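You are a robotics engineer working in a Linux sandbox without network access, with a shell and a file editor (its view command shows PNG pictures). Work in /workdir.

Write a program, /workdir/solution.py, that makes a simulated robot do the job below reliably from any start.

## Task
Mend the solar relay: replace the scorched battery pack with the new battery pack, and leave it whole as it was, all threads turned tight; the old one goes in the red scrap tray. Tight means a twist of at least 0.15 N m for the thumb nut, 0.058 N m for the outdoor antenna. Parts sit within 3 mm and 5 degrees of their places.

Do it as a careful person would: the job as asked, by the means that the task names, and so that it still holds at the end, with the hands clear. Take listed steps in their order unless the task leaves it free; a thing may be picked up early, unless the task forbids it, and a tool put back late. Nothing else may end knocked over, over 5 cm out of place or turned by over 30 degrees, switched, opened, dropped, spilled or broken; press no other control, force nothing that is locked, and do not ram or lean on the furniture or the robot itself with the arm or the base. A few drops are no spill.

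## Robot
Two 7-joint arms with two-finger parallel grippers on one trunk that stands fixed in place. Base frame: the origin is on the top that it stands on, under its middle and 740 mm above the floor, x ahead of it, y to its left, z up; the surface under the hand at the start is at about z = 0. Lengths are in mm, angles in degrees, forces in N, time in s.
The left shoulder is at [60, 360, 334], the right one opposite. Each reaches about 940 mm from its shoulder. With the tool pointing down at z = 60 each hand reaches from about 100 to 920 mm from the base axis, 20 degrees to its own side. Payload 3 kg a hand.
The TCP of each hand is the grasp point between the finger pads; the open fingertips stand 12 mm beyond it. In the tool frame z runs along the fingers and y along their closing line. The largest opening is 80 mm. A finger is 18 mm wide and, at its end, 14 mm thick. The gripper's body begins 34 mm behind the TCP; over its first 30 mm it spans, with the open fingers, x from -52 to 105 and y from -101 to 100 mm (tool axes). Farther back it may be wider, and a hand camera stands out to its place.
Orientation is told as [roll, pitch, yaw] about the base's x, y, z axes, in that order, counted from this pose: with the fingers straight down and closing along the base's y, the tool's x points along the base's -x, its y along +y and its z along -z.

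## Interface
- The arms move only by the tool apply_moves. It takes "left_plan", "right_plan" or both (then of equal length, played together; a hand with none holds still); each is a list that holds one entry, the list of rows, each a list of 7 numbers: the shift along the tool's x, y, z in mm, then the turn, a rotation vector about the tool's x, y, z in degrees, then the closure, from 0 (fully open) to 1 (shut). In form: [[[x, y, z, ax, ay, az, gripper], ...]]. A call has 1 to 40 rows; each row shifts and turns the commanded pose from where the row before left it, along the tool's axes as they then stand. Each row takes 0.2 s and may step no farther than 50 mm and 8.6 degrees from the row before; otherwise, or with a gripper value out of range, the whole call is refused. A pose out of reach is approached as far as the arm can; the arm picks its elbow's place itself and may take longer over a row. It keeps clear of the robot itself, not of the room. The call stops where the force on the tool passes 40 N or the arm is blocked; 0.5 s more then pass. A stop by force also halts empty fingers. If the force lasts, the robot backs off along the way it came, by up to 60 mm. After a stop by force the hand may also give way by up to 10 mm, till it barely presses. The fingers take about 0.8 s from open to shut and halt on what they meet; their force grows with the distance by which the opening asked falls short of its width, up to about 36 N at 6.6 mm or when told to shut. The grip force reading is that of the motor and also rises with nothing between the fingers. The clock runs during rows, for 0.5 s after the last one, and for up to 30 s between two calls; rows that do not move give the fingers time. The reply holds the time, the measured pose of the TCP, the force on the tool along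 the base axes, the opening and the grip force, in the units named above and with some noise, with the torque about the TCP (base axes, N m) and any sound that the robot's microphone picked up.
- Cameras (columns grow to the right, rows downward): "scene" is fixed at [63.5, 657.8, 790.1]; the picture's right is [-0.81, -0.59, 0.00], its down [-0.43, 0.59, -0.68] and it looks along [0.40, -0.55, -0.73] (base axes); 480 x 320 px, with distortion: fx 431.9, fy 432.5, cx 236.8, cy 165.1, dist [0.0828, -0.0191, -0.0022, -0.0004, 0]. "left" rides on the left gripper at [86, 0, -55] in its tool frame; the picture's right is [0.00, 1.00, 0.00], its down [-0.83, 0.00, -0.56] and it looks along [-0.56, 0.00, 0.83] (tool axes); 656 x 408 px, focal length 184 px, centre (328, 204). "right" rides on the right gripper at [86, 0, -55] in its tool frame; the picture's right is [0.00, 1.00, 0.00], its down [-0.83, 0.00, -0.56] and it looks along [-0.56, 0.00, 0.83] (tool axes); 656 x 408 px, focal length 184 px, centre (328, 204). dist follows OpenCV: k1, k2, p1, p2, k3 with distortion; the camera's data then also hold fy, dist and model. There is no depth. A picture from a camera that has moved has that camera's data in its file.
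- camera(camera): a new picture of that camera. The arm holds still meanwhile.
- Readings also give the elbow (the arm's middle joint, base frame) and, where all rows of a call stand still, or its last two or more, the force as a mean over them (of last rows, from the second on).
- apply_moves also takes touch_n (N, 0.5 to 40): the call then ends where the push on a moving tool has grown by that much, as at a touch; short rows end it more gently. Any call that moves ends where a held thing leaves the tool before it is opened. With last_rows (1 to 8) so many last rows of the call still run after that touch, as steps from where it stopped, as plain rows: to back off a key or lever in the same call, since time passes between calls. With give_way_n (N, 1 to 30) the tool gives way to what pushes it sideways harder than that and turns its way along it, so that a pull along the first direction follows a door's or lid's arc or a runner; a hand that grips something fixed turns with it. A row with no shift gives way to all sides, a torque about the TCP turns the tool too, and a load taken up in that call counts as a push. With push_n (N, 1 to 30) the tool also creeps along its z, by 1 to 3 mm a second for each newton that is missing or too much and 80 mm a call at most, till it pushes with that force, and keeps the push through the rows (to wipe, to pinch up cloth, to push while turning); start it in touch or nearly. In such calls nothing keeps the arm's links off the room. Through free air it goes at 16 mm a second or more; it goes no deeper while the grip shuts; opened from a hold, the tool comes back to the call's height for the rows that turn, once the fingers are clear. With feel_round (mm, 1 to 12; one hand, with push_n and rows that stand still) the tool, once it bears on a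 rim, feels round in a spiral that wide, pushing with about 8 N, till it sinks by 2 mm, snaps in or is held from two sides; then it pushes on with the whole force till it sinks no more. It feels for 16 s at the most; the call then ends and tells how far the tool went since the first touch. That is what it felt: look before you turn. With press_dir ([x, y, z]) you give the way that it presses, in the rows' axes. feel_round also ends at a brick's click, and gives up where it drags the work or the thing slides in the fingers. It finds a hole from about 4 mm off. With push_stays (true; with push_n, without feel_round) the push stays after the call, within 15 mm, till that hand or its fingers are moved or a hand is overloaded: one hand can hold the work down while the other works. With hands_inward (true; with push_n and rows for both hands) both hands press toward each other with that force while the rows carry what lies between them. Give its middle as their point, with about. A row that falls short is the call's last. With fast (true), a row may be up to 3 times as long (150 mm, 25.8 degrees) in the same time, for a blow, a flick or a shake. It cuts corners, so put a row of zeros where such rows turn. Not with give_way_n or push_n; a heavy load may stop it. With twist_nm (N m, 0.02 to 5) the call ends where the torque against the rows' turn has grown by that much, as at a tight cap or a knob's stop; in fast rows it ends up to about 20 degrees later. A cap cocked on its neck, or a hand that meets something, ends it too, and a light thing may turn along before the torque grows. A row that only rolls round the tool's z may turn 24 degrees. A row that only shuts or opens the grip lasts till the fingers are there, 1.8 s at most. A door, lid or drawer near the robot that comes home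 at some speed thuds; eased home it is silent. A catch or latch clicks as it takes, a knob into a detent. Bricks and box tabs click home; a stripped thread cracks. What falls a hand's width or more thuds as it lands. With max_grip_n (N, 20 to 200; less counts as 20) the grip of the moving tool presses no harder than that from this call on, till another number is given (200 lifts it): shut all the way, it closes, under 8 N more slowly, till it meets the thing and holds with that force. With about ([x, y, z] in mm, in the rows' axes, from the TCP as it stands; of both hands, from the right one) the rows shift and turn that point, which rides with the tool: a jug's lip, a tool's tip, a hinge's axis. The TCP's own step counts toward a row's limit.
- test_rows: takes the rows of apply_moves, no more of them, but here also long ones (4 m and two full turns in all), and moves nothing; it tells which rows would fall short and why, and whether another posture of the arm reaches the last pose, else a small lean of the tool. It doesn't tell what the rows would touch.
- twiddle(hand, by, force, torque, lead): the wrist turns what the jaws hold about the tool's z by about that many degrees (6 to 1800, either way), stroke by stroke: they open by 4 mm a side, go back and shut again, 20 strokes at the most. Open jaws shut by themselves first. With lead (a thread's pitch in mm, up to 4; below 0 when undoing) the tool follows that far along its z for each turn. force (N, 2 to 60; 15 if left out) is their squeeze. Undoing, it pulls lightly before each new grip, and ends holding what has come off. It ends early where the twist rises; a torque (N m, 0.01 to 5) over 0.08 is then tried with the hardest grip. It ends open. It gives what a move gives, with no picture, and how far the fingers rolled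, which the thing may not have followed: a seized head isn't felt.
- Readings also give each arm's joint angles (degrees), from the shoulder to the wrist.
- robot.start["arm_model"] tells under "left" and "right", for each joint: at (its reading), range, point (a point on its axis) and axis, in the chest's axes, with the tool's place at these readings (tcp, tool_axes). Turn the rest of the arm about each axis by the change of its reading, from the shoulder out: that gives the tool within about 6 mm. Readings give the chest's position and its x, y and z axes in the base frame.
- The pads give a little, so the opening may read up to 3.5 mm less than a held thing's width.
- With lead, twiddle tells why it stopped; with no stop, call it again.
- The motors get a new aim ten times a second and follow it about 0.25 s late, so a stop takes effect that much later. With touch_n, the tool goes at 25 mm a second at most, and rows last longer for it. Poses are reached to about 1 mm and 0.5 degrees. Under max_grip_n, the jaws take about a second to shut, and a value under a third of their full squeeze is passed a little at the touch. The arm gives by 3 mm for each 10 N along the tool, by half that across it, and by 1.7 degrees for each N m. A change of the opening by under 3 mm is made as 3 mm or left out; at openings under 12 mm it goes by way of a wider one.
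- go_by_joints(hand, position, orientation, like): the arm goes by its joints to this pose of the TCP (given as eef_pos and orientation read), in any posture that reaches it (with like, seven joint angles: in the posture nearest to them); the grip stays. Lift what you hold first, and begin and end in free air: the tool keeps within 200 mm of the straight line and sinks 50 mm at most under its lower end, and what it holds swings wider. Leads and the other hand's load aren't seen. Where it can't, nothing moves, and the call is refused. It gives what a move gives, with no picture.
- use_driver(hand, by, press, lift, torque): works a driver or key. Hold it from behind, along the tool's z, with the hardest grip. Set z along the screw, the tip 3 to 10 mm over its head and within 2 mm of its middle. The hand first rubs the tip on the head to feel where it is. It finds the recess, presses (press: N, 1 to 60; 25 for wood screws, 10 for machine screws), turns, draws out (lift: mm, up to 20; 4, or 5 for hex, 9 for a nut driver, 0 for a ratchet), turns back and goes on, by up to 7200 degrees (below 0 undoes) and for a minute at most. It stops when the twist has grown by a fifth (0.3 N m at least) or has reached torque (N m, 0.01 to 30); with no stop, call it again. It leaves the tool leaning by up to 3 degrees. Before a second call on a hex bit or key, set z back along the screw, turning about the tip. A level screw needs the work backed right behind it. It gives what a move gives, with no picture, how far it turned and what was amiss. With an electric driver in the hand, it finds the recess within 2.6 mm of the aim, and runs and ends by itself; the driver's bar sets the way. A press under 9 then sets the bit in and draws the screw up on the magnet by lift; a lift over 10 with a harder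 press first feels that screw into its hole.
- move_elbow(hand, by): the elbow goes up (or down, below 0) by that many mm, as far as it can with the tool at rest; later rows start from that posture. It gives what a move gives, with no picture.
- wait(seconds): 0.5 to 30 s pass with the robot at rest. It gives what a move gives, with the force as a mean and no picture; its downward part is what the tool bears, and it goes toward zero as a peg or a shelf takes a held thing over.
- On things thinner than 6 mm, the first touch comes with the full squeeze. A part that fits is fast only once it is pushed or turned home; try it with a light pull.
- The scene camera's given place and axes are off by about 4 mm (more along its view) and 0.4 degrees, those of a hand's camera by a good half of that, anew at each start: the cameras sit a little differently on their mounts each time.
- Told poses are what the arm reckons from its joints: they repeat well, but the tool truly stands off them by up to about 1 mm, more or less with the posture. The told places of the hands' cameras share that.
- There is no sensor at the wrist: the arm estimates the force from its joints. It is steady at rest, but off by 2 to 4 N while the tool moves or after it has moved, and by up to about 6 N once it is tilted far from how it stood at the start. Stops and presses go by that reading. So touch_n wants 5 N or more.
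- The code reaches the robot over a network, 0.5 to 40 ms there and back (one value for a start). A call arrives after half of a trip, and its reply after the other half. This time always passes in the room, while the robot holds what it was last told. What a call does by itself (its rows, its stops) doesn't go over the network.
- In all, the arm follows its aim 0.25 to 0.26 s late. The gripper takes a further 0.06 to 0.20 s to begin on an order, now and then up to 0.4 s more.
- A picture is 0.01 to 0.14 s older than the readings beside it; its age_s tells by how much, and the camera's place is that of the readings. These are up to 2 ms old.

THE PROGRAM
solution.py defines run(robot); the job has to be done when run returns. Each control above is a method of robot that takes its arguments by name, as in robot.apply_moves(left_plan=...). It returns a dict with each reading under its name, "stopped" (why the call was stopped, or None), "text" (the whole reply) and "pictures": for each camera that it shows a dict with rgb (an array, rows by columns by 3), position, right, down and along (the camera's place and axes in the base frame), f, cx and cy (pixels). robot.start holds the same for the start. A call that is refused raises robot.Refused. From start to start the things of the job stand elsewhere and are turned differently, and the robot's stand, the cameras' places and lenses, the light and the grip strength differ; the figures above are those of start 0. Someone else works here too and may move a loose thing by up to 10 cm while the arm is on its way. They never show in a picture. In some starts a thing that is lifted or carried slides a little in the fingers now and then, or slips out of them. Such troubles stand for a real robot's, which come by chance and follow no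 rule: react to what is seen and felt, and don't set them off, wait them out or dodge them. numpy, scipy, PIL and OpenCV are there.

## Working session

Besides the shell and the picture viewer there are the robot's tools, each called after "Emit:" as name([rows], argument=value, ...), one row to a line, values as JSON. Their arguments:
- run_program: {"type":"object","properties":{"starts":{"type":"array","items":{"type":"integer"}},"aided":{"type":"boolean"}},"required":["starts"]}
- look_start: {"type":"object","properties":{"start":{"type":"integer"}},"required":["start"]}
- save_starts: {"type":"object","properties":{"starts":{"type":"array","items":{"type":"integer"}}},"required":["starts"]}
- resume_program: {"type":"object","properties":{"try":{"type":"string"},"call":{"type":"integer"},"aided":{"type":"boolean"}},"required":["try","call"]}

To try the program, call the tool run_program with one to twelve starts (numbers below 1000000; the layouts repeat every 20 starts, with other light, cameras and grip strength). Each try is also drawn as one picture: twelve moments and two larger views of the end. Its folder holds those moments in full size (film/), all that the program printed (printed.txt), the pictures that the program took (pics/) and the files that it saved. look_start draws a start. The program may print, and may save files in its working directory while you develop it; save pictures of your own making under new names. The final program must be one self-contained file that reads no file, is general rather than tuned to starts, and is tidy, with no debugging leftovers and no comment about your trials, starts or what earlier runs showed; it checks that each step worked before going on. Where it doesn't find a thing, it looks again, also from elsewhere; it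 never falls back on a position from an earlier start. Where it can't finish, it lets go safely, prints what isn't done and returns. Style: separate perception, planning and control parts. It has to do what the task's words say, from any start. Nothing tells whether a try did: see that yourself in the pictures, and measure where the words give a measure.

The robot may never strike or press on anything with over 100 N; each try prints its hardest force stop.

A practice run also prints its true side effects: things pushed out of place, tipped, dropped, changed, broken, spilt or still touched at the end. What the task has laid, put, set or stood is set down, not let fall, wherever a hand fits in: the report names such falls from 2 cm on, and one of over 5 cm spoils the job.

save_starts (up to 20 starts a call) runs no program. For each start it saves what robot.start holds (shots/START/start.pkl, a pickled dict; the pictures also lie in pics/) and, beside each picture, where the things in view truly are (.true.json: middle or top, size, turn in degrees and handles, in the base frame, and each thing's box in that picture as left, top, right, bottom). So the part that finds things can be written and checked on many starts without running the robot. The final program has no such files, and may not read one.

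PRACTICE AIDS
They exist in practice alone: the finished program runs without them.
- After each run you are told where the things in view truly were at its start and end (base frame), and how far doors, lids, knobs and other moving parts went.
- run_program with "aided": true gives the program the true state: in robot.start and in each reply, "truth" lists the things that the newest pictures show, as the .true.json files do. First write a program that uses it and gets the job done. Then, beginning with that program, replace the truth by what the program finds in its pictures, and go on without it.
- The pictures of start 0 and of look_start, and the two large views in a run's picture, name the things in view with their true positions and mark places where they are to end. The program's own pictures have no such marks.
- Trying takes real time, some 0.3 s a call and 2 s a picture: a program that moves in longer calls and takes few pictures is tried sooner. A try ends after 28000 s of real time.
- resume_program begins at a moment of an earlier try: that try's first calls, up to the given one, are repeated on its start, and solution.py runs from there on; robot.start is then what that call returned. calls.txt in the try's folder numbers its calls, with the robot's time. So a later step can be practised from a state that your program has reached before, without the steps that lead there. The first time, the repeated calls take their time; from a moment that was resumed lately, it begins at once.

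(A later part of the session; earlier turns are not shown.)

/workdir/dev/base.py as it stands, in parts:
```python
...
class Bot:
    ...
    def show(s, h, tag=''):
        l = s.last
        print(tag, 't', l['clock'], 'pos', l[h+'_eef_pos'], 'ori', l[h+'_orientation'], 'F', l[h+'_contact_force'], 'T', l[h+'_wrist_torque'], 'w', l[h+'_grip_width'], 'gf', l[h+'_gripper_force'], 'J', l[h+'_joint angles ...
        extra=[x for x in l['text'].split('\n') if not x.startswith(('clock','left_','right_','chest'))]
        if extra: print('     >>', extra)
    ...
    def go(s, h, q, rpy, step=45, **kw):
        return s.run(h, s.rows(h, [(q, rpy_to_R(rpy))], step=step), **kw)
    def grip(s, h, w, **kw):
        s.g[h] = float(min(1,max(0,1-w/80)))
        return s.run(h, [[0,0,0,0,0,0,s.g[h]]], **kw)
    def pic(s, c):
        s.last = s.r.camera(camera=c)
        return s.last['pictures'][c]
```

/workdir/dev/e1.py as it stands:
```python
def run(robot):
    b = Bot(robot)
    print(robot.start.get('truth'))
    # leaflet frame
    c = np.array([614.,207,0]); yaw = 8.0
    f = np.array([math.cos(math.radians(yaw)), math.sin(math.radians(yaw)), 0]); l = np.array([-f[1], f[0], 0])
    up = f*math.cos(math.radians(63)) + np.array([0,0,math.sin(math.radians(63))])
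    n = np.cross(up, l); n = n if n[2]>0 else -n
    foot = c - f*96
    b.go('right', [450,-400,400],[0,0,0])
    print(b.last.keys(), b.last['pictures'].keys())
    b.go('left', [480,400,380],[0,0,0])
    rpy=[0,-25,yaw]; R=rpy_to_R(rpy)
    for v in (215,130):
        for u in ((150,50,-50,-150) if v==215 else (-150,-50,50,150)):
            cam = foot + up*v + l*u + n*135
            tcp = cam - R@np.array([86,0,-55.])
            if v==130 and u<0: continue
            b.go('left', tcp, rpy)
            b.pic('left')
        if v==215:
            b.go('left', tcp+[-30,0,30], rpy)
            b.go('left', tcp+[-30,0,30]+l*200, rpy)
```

```bash
cd /workdir; ls runs/002_start0 runs/002_start0/pics; cat runs/002_start0/calls.txt; python3 - <<'EOF'
s=open('dev/base.py').read()
s=s.replace("""        s.last = s.r.camera(camera=c)
        return s.last['pictures'][c]""","""        r = s.r.camera(camera=c)
        s.lastpic = r
        return r['pictures'][c]""")
open('dev/base.py','w').write(s)
EOF
sed -i "s/b.pic('left')/b.pic('left'); print(b.lastpic.keys(), b.lastpic['text'])/" dev/e1.py
cat dev/base.py dev/e1.py > solution.py
```

```text
runs/002_start0:
calls.txt
film
film.png
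pics
printed.txt
solution.py

runs/002_start0/pics:
000_left.json
000_left.png
000_right.json
000_right.png
000_scene.json
000_scene.png
004_left.json
004_left.png
1 2.5 s apply_moves
2 3.4 s apply_moves
3 4.7 s apply_moves
4 4.8 s camera
```

Emit:
run_program(starts=[0], aided=true)

```text
start 0: the program ran to its end; ended at 13 s after 16 calls; force stops 0; side effects: none; picture: runs/003_start0/film.png
truly, at the start (base frame, mm): relay base middle [373.0, 83.0, 38.0], turned -167.0 degrees; solar cover middle [373.0, 83.0, 47.0], turned -167.0 degrees; new battery pack middle [346.0, 286.0, 10.0], turned -117.0 degrees; thumb nut middle [416.0, 93.0, 75.0], turned -167.0 degrees; thumb nut middle [330.0, 73.0, 75.0], turned -167.0 degrees; outdoor antenna middle [447.0, 74.0, 115.0], turned -167.0 degrees; red scrap tray top [397.0, -251.0, 4.0], turned -86.0 degrees; leaflet middle [614.0, 207.0, 133.0], turned -82.0 degrees; red scrap tray middle [397.0, -251.0, 12.0], turned -86.0 degrees
truly, at the end (base frame, mm): relay base middle [373.0, 83.0, 38.0], turned -167.0 degrees; solar cover middle [373.0, 83.0, 47.0], turned -167.0 degrees; new battery pack middle [346.0, 286.0, 10.0], turned -117.0 degrees; thumb nut middle [416.0, 93.0, 75.0], turned -167.0 degrees; thumb nut middle [330.0, 73.0, 75.0], turned -167.0 degrees; outdoor antenna middle [447.0, 74.0, 115.0], turned -167.0 degrees; red scrap tray top [397.0, -251.0, 4.0], turned -86.0 degrees; leaflet middle [614.0, 207.0, 133.0], turned -82.0 degrees; red scrap tray middle [397.0, -251.0, 12.0], turned -86.0 degrees
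36.4, 0.4, 67.6, -5.9] stop None
     >> ["left joints allow a turn about the tool's z of: [260.0, -180.0]"]
move t 4.7 pos [576.1, 352.3, 239.6] ori [0.1, -24.4, 7.9] F [-1.3, -0.2, -0.1] T [0.0, -0.15, -0.27] w 80.0 gf 0.1 J [-10.6, -4.3, 10.7, 148.0, -12.4, 12.4, 19.6] stop None
     >> ["left joints allow a turn about the tool's z of: [230.0, -100.0]"]
dict_keys(['stopped', 'text', 'taken', 'truth', 'pictures']) taken
move t 5.9 pos [589.9, 254.0, 239.4] ori [-0.1, -25.1, 8.0] F [-0.2, 0.1, -1.7] T [-0.04, -0.08, -0.22] w 80.0 gf 0.1 J [-8.2, -0.4, 18.1, 142.2, -27.7, 15.8, 43.2] stop None
     >> ["left joints allow a turn about the tool's z of: [250.0, -70.0]"]
dict_keys(['stopped', 'text', 'taken', 'truth', 'pictures']) taken
move t 7.0 pos [602.4, 154.6, 239.4] ori [0.0, -25.4, 8.1] F [-1.4, -0.4, -2.3] T [-0.06, -0.24, -0.15] w 80.0 gf 0.2 J [-1.4, 6.3, 22.0, 132.5, -37.7, 23.3, 60.6] stop None
     >> ["left joints allow a turn about the tool's z of: [290.0, -60.0]"]
dict_keys(['stopped', 'text', 'taken', 'truth', 'pictures']) taken
move t 8.1 pos [618.2, 56.0, 239.1] ori [0.2, -24.7, 8.0] F [-0.5, -0.5, -2.6] T [0.14, -0.07, -0.14] w 80.0 gf 0.0 J [6.8, 15.8, 23.9, 119.0, -41.2, 32.9, 69.3] stop None
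     >> ["left joints allow a turn about the tool's z of: [290.0, -50.0]"]
dict_keys(['stopped', 'text', 'taken', 'truth', 'pictures']) taken
move t 8.9 pos [587.4, 57.2, 268.8] ori [-0.4, -25.2, 8.1] F [-1.1, -2.8, -1.8] T [0.23, -0.15, 0.03] w 80.0 gf 0.0 J [6.0, 8.4, 25.9, 124.4, -36.5, 33.0, 67.4] stop None
     >> ["left joints allow a turn about the tool's z of: [290.0, -50.0]"]
move t 10.4 pos [559.4, 254.3, 269.9] ori [-0.1, -25.1, 8.0] F [-0.5, -2.6, -1.8] T [0.21, -0.11, -0.1] w 80.0 gf 0.1 J [-2.2, -9.2, 14.0, 147.1, -18.9, 19.0, 36.8] stop None
     >> ["left joints allow a turn about the tool's z of: [250.0, -140.0]"]
move t 11.5 pos [552.0, 249.1, 163.9] ori [0.1, -25.2, 8.1] F [-1.1, -0.1, -1.0] T [0.04, -0.25, -0.17] w 80.0 gf 0.1 J [-7.2, 6.7, 13.9, 144.9, -62.1, 8.8, 74.5] stop None
     >> ["left joints allow a turn about the tool's z of: [290.0, -40.0]"]
dict_keys(['stopped', 'text', 'taken', 'truth', 'pictures']) taken
move t 12.8 pos [537.4, 347.3, 163.3] ori [0.1, -24.4, 7.7] F [-1.5, -3.8, -2.2] T [0.32, -0.37, -0.11] w 80.0 gf 0.0 J [-16.0, 3.7, 9.1, 151.2, -55.2, 1.2, 55.6] stop None
     >> ["left joints allow a turn about the tool's z of: [270.0, -60.0]"]
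dict_keys(['stopped', 'text', 'taken', 'truth', 'pictures']) taken
```

```bash
cd /workdir; ls runs/003_start0/pics; python3 -c "
from PIL import Image
import glob
fs=sorted(f for f in glob.glob('runs/003_start0/pics/*_left.png'))[1:]
for k,f in enumerate(fs):
    Image.open(f).rotate(180).resize((1640,1020),Image.LANCZOS).save(f'pics/leaf{k}.png')
"
```

```text
000_left.json
000_left.png
000_right.json
000_right.png
000_scene.json
000_scene.png
004_left.json
004_left.png
007_left.json
007_left.png
009_left.json
009_left.png
011_left.json
011_left.png
016_left.json
016_left.png
018_left.json
018_left.png
```

View /workdir/pics/leaf0.png

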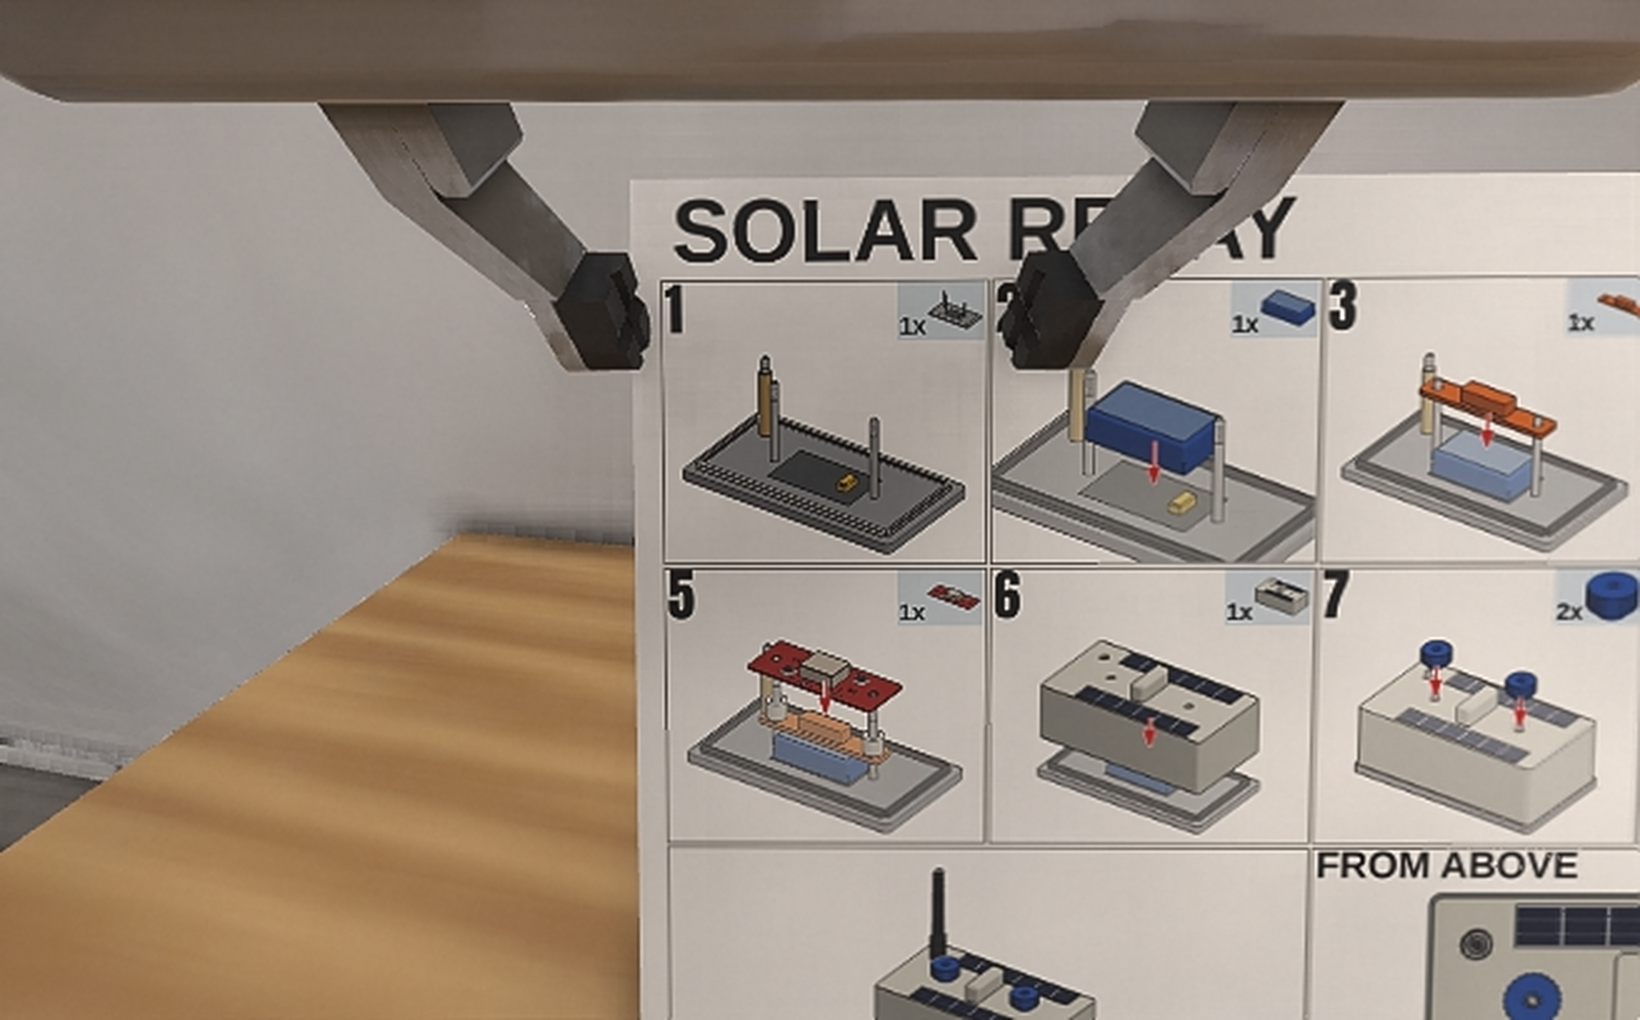

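View /workdir/pics/leaf2.png

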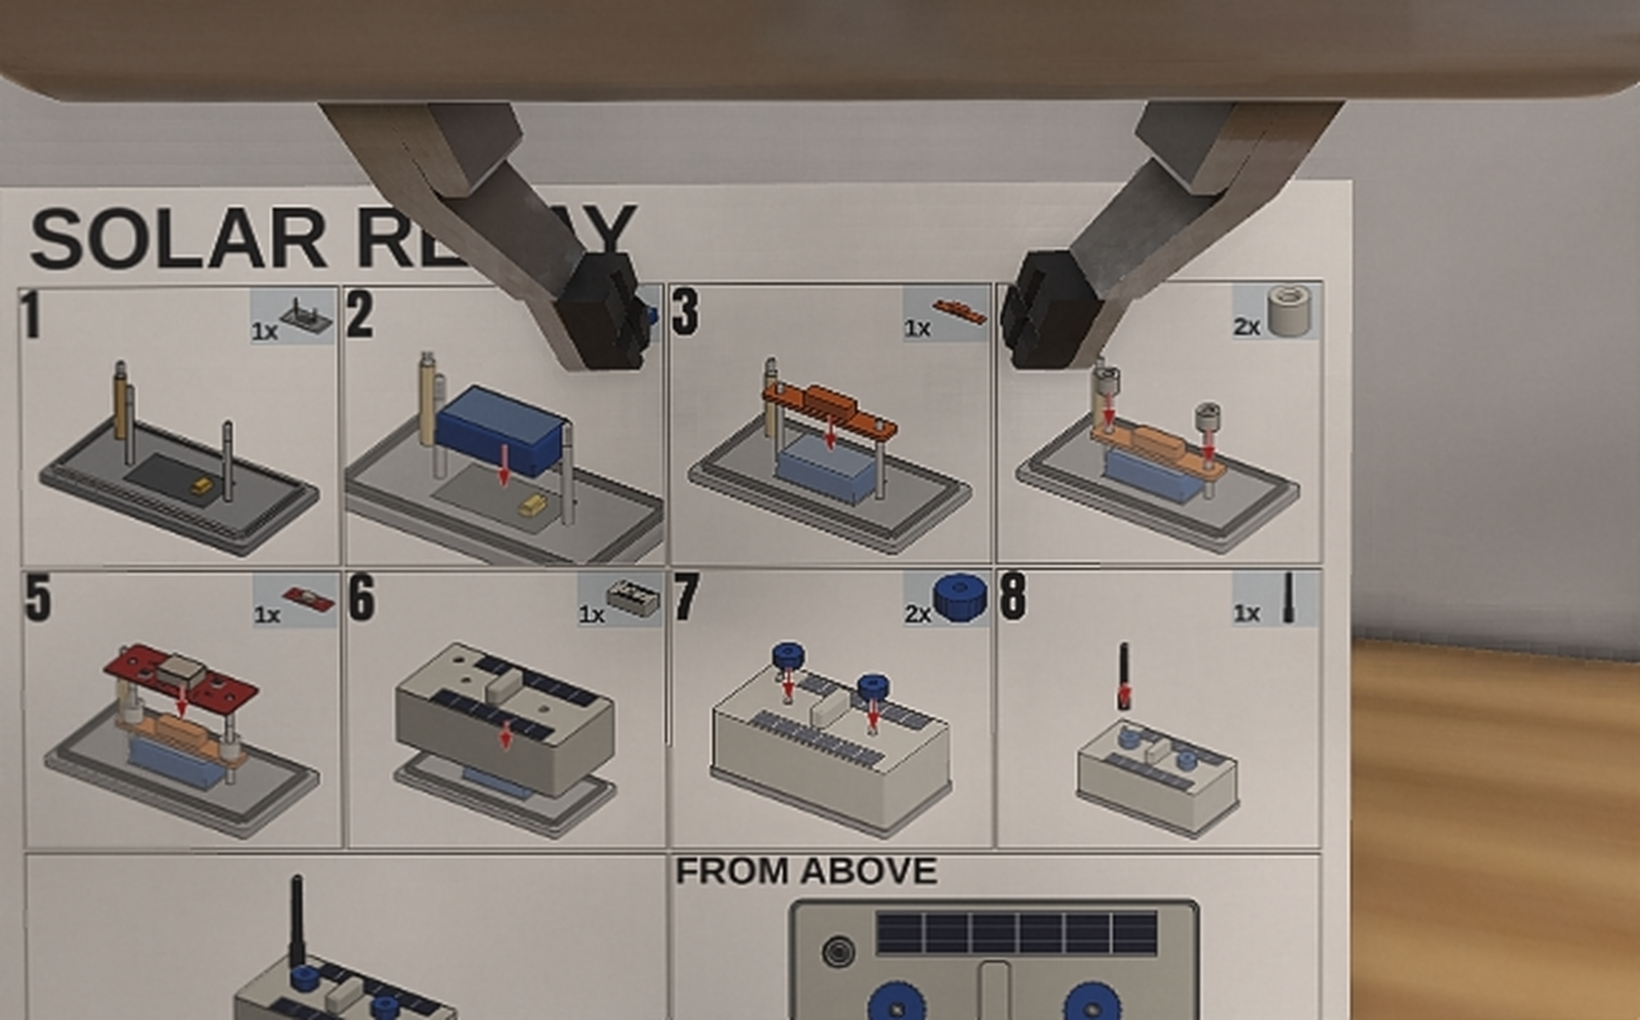

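View /workdir/pics/leaf4.png

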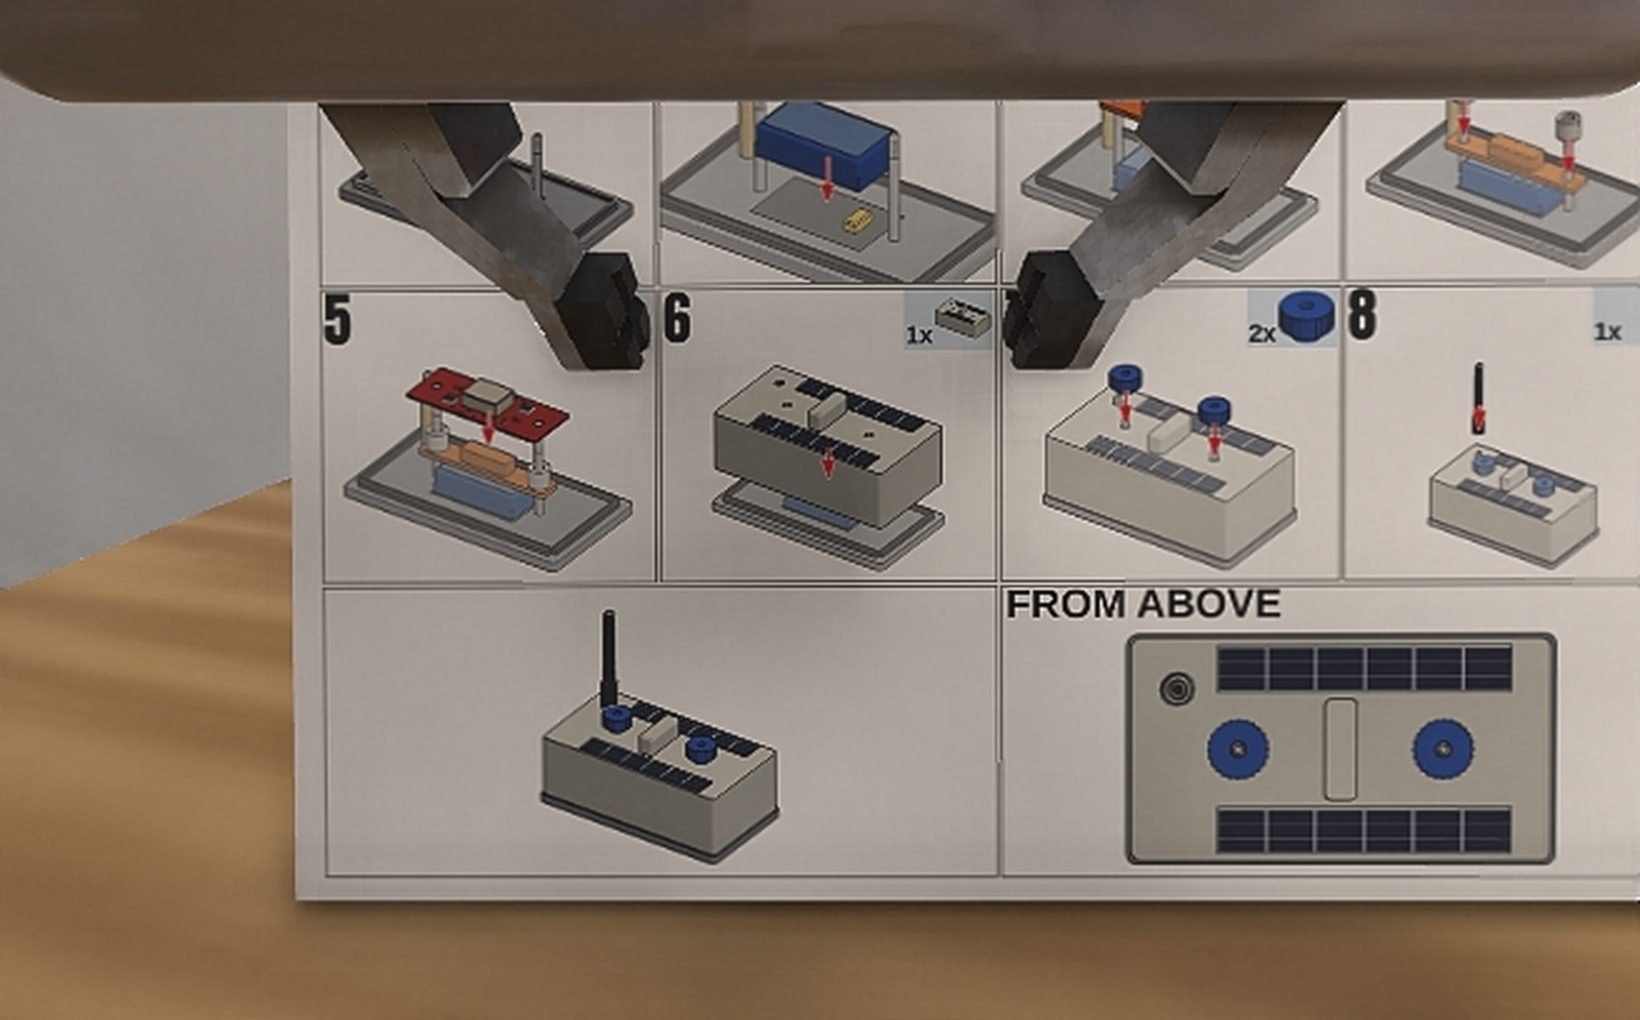

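```bash
cd /workdir; python3 -c "
from PIL import Image
im=Image.open('runs/003_start0/pics/009_left.png').rotate(180)
im2=Image.open('runs/003_start0/pics/011_left.png').rotate(180)
im.crop((0,110,270,345)).resize((1620,1410),Image.BICUBIC).save('pics/a.png')
im.crop((265,110,535,345)).resize((1620,1410),Image.BICUBIC).save('pics/b.png')
"
```

```text
(no output)
```

View /workdir/pics/a.png

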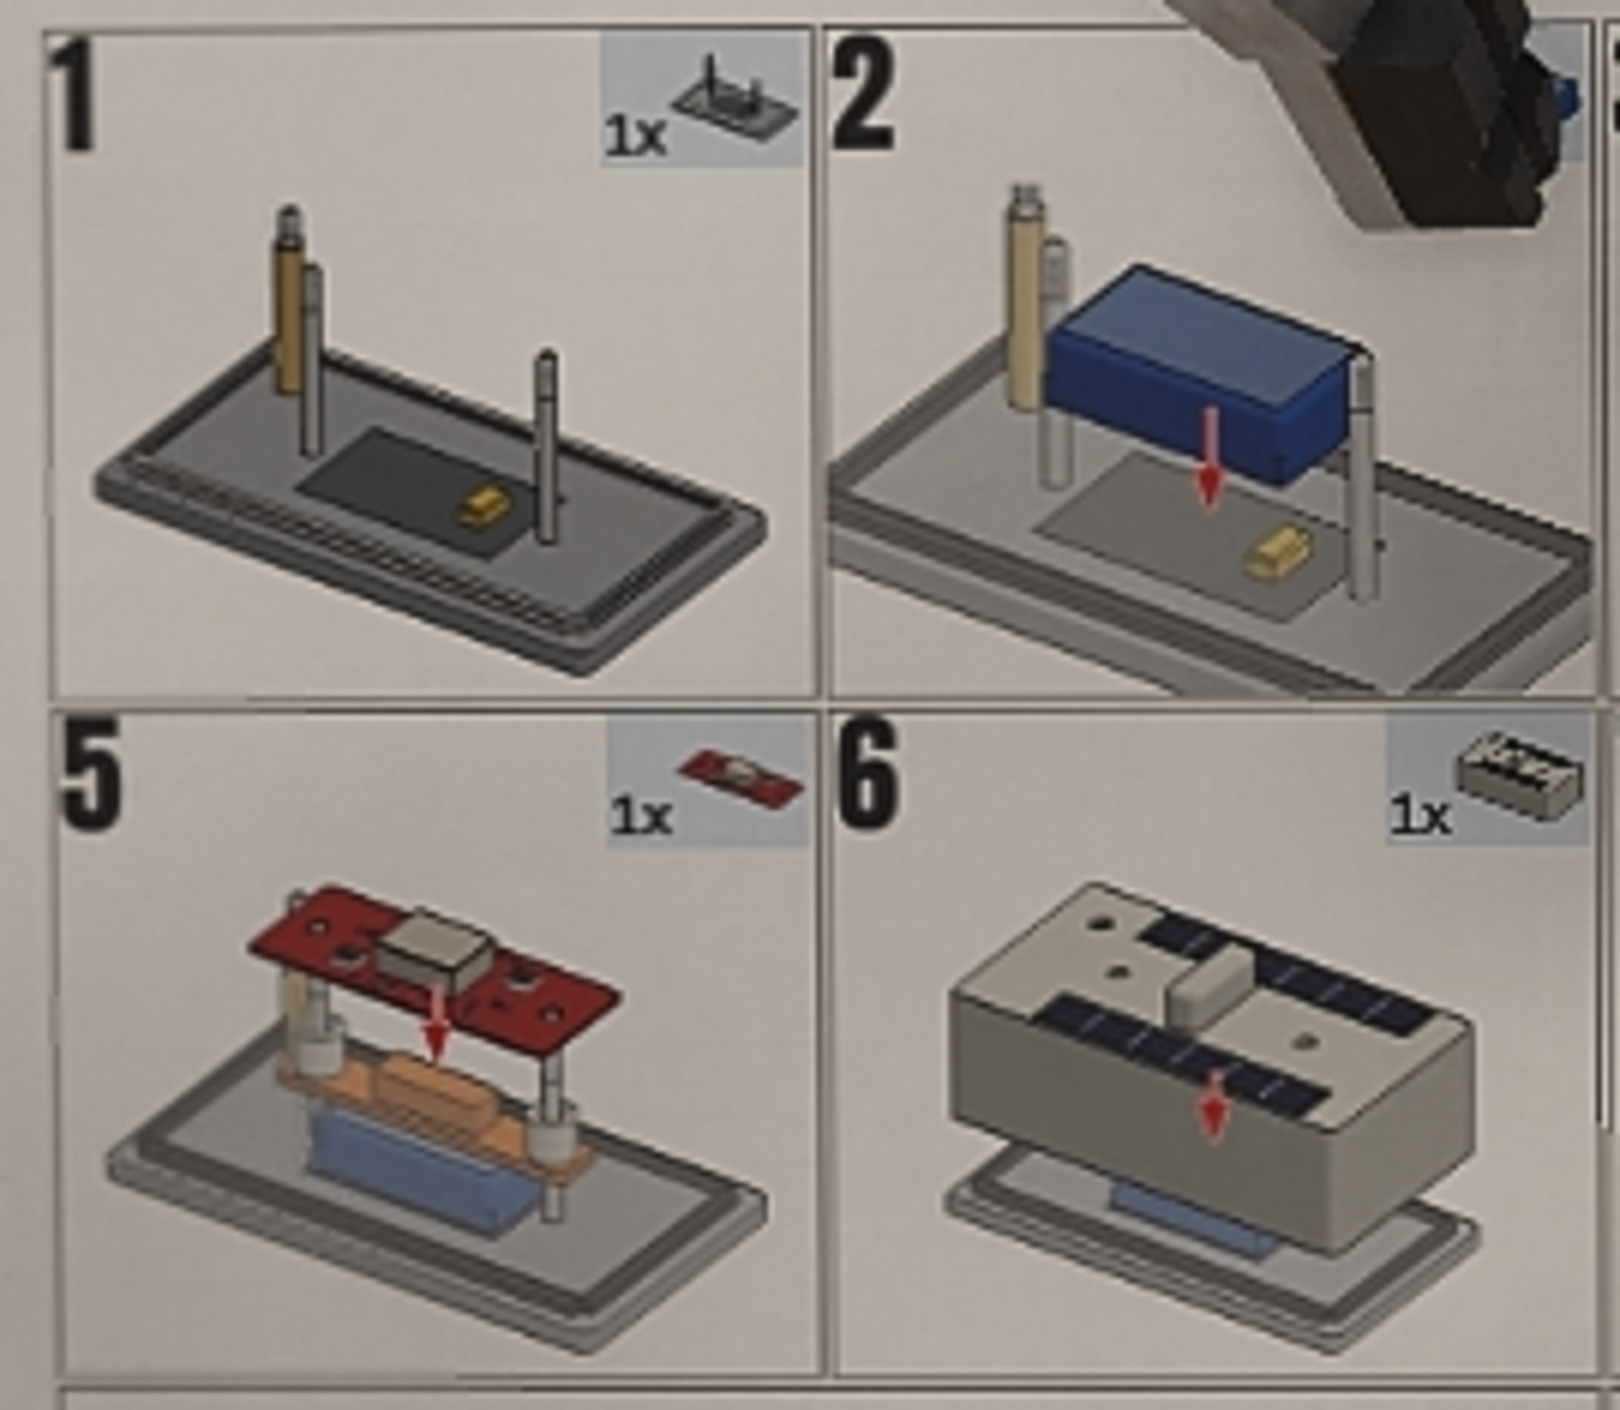

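```bash
cd /workdir; cat >> dev/base.py <<'EOF'
    def tw(s, h, **kw):
        s.last = s.r.twiddle(hand=h, **kw); s.show(h, 'twiddle'); 
        s.g[h] = float(min(1,max(0,1-s.last[h+'_grip_width']/80)))
        return s.last
    def truth(s):
        for t in s.lastpic.get('truth', []):
            if 'centre' in t and t['name'] not in ('leaflet',): print('     T', t['name'], t['centre'], t['size'], t['yaw'], t['tilt'], t['foot_top_z'])

def relay0(x, y, z):
    a = math.radians(-167)
    return np.array([373+x*math.cos(a)-y*math.sin(a), 83+x*math.sin(a)+y*math.cos(a), z])
EOF
cat > dev/e2.py <<'EOF'
def run(robot):
    b = Bot(robot)
    b.go('right', [400,-400,400],[0,0,0])
    b.go('left', [400,286,300],[0,0,0])
    b.go('left', [346,286,60],[0,0,0]); b.pic('left')
    b.go('left', [346,286,220],[0,0,0])
    b.go('left', [400,83,220],[0,0,13]); b.pic('left')
    b.go('left', [400,83,220],[0,0,-77]); b.pic('left')
    b.go('left', relay0(-70,26,190),[0,0,-77]); b.pic('left')
    b.go('left', relay0(-70,26,190),[0,0,13]); b.pic('left')
    b.grip('left', 30)
    b.go('left', relay0(-70,26,140),[0,0,13], step=15); b.pic('left')
    b.grip('left', 0, max_grip_n=20); b.pic('left')
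    r=b.tw('left', by=-1800, lead=-1.0)
    print(r['text']); b.pic('left'); b.truth()
EOF
cat dev/base.py dev/e2.py > solution.py
```

```text
(no output)
```

Emit:
run_program(starts=[0], aided=true)

```text
start 0: the program ran to its end; ended at 92 s after 20 calls; force stops 0; side effects: none; picture: runs/004_start0/film.png
truly, at the start (base frame, mm): relay base middle [373.0, 83.0, 38.0], turned -167.0 degrees; solar cover middle [373.0, 83.0, 47.0], turned -167.0 degrees; new battery pack middle [346.0, 286.0, 10.0], turned -117.0 degrees; thumb nut middle [416.0, 93.0, 75.0], turned -167.0 degrees; thumb nut middle [330.0, 73.0, 75.0], turned -167.0 degrees; outdoor antenna middle [447.0, 74.0, 115.0], turned -167.0 degrees; red scrap tray top [397.0, -251.0, 4.0], turned -86.0 degrees; leaflet middle [614.0, 207.0, 133.0], turned -82.0 degrees; red scrap tray middle [397.0, -251.0, 12.0], turned -86.0 degrees
truly, at the end (base frame, mm): relay base middle [373.0, 84.0, 38.0], turned -166.0 degrees; solar cover middle [373.0, 84.0, 47.0], turned -166.0 degrees; new battery pack middle [346.0, 286.0, 10.0], turned -117.0 degrees; thumb nut middle [416.0, 95.0, 75.0], turned -166.0 degrees; thumb nut middle [330.0, 73.0, 75.0], turned -166.0 degrees; outdoor antenna middle [447.0, 75.0, 117.0], turned 48.0 degrees; red scrap tray top [397.0, -251.0, 4.0], turned -86.0 degrees; leaflet middle [614.0, 207.0, 133.0], turned -82.0 degrees; red scrap tray middle [397.0, -251.0, 12.0], turned -86.0 degrees
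0.19, -0.12] w 80.0 gf 0.1 J [-2.6, 1.9, 39.0, 140.2, -2.1, 38.3, 51.3] stop None
     >> ["left joints allow a turn about the tool's z of: [260.0, -60.0]"]
move t 16.7 pos [447.3, 73.3, 190.1] ori [-0.4, -0.3, 13.2] F [-0.2, -3.0, -0.1] T [0.23, -0.17, -0.12] w 29.6 gf 0.1 J [-2.6, 1.8, 39.0, 140.5, -1.8, 37.6, 50.9] stop None
     >> ["left joints allow a turn about the tool's z of: [260.0, -60.0]"]
move t 18.0 pos [447.3, 73.6, 139.7] ori [0.2, 0.0, 12.7] F [1.0, -0.2, 1.0] T [-0.03, 0.13, 0.12] w 29.6 gf 0.2 J [-5.6, 11.1, 40.7, 140.7, -14.0, 31.8, 59.2] stop None
     >> ["left joints allow a turn about the tool's z of: [300.0, -60.0]"]
move t 19.8 pos [447.3, 73.8, 139.7] ori [0.1, 0.0, 12.7] F [0.7, 0.2, 1.0] T [-0.04, 0.13, 0.12] w 9.9 gf 21.0 J [-5.6, 11.1, 40.7, 140.8, -13.9, 31.7, 59.2] stop None
     >> ["left joints allow a turn about the tool's z of: [300.0, -60.0]"]
twiddle t 92.1 pos [447.1, 75.0, 142.3] ori [0.2, 0.6, 54.3] F [-0.9, 0.3, -1.5] T [-0.01, -0.14, -0.12] w 17.7 gf 0.0 J [19.6, 8.1, 16.2, 141.2, -3.1, 31.3, 92.7] stop None
     >> ['fingers rolled: -940.0', 'strokes: 6']
clock: 92.1
left_eef_pos: [447.1, 75.0, 142.3]
left_orientation: [0.2, 0.6, 54.3]
left_contact_force: [-0.9, 0.3, -1.5]
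left_mean force: [-0.86, 0.32, -1.45]
left_wrist_torque: [-0.01, -0.14, -0.12]
left_grip_width: 17.7
left_gripper_force: 0.0
left_joint angles: [19.6, 8.1, 16.2, 141.2, -3.1, 31.3, 92.7]
left_elbow: [168.1, 297.0, 636.0]
right_eef_pos: [400.2, -400.0, 400.0]
right_orientation: [0.1, 0.0, 0.0]
right_contact_force: [-0.8, 1.2, 0.2]
right_mean force: [-0.94, 1.27, 0.13]
right_wrist_torque: [-0.14, -0.13, -0.03]
right_grip_width: 80.0
right_gripper_force: 0.1
right_joint angles: [6.9, -40.3, -11.1, 144.9, -7.2, 75.0, 0.3]
right_elbow: [-79.9, -393.1, 626.9]
chest position: [0.1, 0.1, 334.0]
chest axes: [[1.0, 0.0, 0.0], [0.0, 1.0, 0.0], [0.0, 0.0, 1.0]]
fingers rolled: -940.0
strokes: 6
     T relay base [373.0, 84.0, 38.0] [184.0, 100.0, 76.0] -166.0 0 [0.0, 76.0]
     T solar cover [373.0, 84.0, 47.0] [180.0, 96.0, 75.0] -166.0 0 [10.0, 85.0]
     T new battery pack [346.0, 286.0, 10.0] [68.0, 38.0, 20.0] -117.0 0 [0.0, 20.0]
     T thumb nut [416.0, 95.0, 75.0] [25.0, 25.0, 16.0] -166.0 0 [67.0, 83.0]
     T thumb nut [330.0, 73.0, 75.0] [25.0, 25.0, 16.0] -166.0 0 [67.0, 83.0]
     T outdoor antenna [447.0, 75.0, 117.0] [15.0, 15.0, 96.0] 48.0 0 [69.0, 165.0]
     T red scrap tray [397.0, -251.0, 12.0] [140.0, 100.0, 24.0] -86.0 0 [0.0, 24.0]
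```

```bash
cd /workdir; cat runs/004*/printed.txt; ls runs/004*/pics
```

```text
move t 2.1 pos [399.8, -400.4, 400.0] ori [0.2, 0.0, 0.0] F [-0.5, 2.1, 0.4] T [-0.28, -0.13, -0.02] w 80.0 gf 0.0 J [6.9, -40.4, -11.1, 145.0, -7.2, 75.0, 0.3] stop None
     >> ["right joints allow a turn about the tool's z of: [190.0, -260.0]"]
move t 3.6 pos [398.8, 286.0, 300.2] ori [0.2, -0.1, 0.0] F [-0.4, 0.2, -0.2] T [-0.06, 0.09, -0.09] w 80.0 gf 0.0 J [1.7, -35.0, 10.5, 156.5, 6.8, 58.1, 6.8] stop None
     >> ["left joints allow a turn about the tool's z of: [270.0, -140.0]"]
move t 5.4 pos [346.1, 284.9, 61.0] ori [0.1, 0.1, 0.0] F [-1.1, -1.4, -0.7] T [0.16, -0.1, -0.04] w 80.0 gf 0.1 J [-0.2, 3.0, 12.0, 172.8, -9.7, 4.3, 21.4] stop None
     >> ["left joints allow a turn about the tool's z of: [170.0, -150.0]"]
move t 7.1 pos [346.1, 287.1, 218.4] ori [0.0, -0.1, -0.1] F [-1.6, -1.0, -1.8] T [-0.07, -0.22, -0.04] w 80.0 gf 0.1 J [-10.0, -40.8, 29.6, 170.6, 25.3, 49.1, -4.0] stop None
     >> ["left joints allow a turn about the tool's z of: [270.0, -140.0]"]
move t 8.6 pos [400.4, 82.8, 221.9] ori [-0.2, 0.3, 13.0] F [-1.1, -0.9, -0.4] T [-0.04, -0.15, -0.05] w 80.0 gf 0.0 J [-17.9, -16.2, 57.9, 146.2, 20.3, 44.4, 37.0] stop None
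     >> ["left joints allow a turn about the tool's z of: [250.0, -110.0]"]
move t 11.5 pos [400.7, 82.6, 219.1] ori [-0.1, 0.0, -77.3] F [-1.1, -0.1, -1.4] T [-0.02, -0.17, -0.03] w 80.0 gf 0.0 J [-2.7, -11.4, 42.5, 146.7, 11.5, 42.4, -46.7] stop None
     >> ["left joints allow a turn about the tool's z of: [170.0, -200.0]"]
move t 12.5 pos [446.9, 74.1, 190.5] ori [-0.1, 0.1, -76.7] F [-1.9, -2.2, -0.9] T [0.13, -0.23, -0.09] w 80.0 gf 0.0 J [-6.8, 2.1, 43.1, 140.2, -2.2, 38.4, -38.7] stop None
     >> ["left joints allow a turn about the tool's z of: [170.0, -150.0]"]
move t 15.4 pos [447.1, 73.4, 190.8] ori [0.1, -0.1, 13.2] F [-0.6, -1.6, -1.3] T [0.14, -0.19, -0.12] w 80.0 gf 0.1 J [-2.6, 1.9, 39.0, 140.2, -2.1, 38.3, 51.3] stop None
     >> ["left joints allow a turn about the tool's z of: [260.0, -60.0]"]
move t 16.7 pos [447.3, 73.3, 190.1] ori [-0.4, -0.3, 13.2] F [-0.2, -3.0, -0.1] T [0.23, -0.17, -0.12] w 29.6 gf 0.1 J [-2.6, 1.8, 39.0, 140.5, -1.8, 37.6, 50.9] stop None
     >> ["left joints allow a turn about the tool's z of: [260.0, -60.0]"]
move t 18.0 pos [447.3, 73.6, 139.7] ori [0.2, 0.0, 12.7] F [1.0, -0.2, 1.0] T [-0.03, 0.13, 0.12] w 29.6 gf 0.2 J [-5.6, 11.1, 40.7, 140.7, -14.0, 31.8, 59.2] stop None
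     >> ["left joints allow a turn about the tool's z of: [300.0, -60.0]"]
move t 19.8 pos [447.3, 73.8, 139.7] ori [0.1, 0.0, 12.7] F [0.7, 0.2, 1.0] T [-0.04, 0.13, 0.12] w 9.9 gf 21.0 J [-5.6, 11.1, 40.7, 140.8, -13.9, 31.7, 59.2] stop None
     >> ["left joints allow a turn about the tool's z of: [300.0, -60.0]"]
twiddle t 92.1 pos [447.1, 75.0, 142.3] ori [0.2, 0.6, 54.3] F [-0.9, 0.3, -1.5] T [-0.01, -0.14, -0.12] w 17.7 gf 0.0 J [19.6, 8.1, 16.2, 141.2, -3.1, 31.3, 92.7] stop None
     >> ['fingers rolled: -940.0', 'strokes: 6']
clock: 92.1
left_eef_pos: [447.1, 75.0, 142.3]
left_orientation: [0.2, 0.6, 54.3]
left_contact_force: [-0.9, 0.3, -1.5]
left_mean force: [-0.86, 0.32, -1.45]
left_wrist_torque: [-0.01, -0.14, -0.12]
left_grip_width: 17.7
left_gripper_force: 0.0
left_joint angles: [19.6, 8.1, 16.2, 141.2, -3.1, 31.3, 92.7]
left_elbow: [168.1, 297.0, 636.0]
right_eef_pos: [400.2, -400.0, 400.0]
right_orientation: [0.1, 0.0, 0.0]
right_contact_force: [-0.8, 1.2, 0.2]
right_mean force: [-0.94, 1.27, 0.13]
right_wrist_torque: [-0.14, -0.13, -0.03]
right_grip_width: 80.0
right_gripper_force: 0.1
right_joint angles: [6.9, -40.3, -11.1, 144.9, -7.2, 75.0, 0.3]
right_elbow: [-79.9, -393.1, 626.9]
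chest position: [0.1, 0.1, 334.0]
chest axes: [[1.0, 0.0, 0.0], [0.0, 1.0, 0.0], [0.0, 0.0, 1.0]]
fingers rolled: -940.0
strokes: 6
     T relay base [373.0, 84.0, 38.0] [184.0, 100.0, 76.0] -166.0 0 [0.0, 76.0]
     T solar cover [373.0, 84.0, 47.0] [180.0, 96.0, 75.0] -166.0 0 [10.0, 85.0]
     T new battery pack [346.0, 286.0, 10.0] [68.0, 38.0, 20.0] -117.0 0 [0.0, 20.0]
     T thumb nut [416.0, 95.0, 75.0] [25.0, 25.0, 16.0] -166.0 0 [67.0, 83.0]
     T thumb nut [330.0, 73.0, 75.0] [25.0, 25.0, 16.0] -166.0 0 [67.0, 83.0]
     T outdoor antenna [447.0, 75.0, 117.0] [15.0, 15.0, 96.0] 48.0 0 [69.0, 165.0]
     T red scrap tray [397.0, -251.0, 12.0] [140.0, 100.0, 24.0] -86.0 0 [0.0, 24.0]
000_left.json
000_left.png
000_right.json
000_right.png
000_scene.json
000_scene.png
005_left.json
005_left.png
008_left.json
008_left.png
011_left.json
011_left.png
013_left.json
013_left.png
015_left.json
015_left.png
019_left.json
019_left.png
021_left.json
021_left.png
024_left.json
024_left.png
```

```bash
cd /workdir; cat > dev/mont.py <<'EOF'
import sys,glob
from PIL import Image, ImageDraw
def mont(fs,out,cols=2,scale=1.0,crop=None,rot=True):
    ims=[]
    for f in fs:
        im=Image.open(f).convert('RGB')
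        if crop: im=im.crop(crop)
        if rot and 'scene' not in f: im=im.rotate(180)
        im=im.resize((int(im.width*scale),int(im.height*scale)),Image.BICUBIC)
        ImageDraw.Draw(im).text((3,3),f.split('/')[-1],fill=(255,255,0))
        ims.append(im)
    w=max(i.width for i in ims);h=max(i.height for i in ims)
    W=Image.new('RGB',(w*cols,h*((len(ims)+cols-1)//cols)))
    for k,i in enumerate(ims): W.paste(i,((k%cols)*w,(k//cols)*h))
    W.save(out)
if __name__=='__main__':
    import argparse
    a=argparse.ArgumentParser(); a.add_argument('run'); a.add_argument('ids',nargs='*'); a.add_argument('-c',type=int,default=2); a.add_argument('-s',type=float,default=1); a.add_argument('-x',default=None); a.add_argument('-o',default='pics/m.png'); a.add_argument('-n',action='store_true')
    a=a.parse_args()
    d=glob.glob(f'runs/{a.run}*')[0]
    fs=[f for i in a.ids for f in sorted(glob.glob(f'{d}/pics/{int(i):03d}_*.png'))] if a.ids else [f for f in sorted(glob.glob(f'{d}/pics/*.png')) if '/000_' not in f]
    mont(fs,a.o,a.c,a.s,tuple(map(int,a.x.split(','))) if a.x else None, not a.n)
EOF
python3 dev/mont.py 004 5 8 11 13 15 21 -s 1.3
```

```text
(no output)
```

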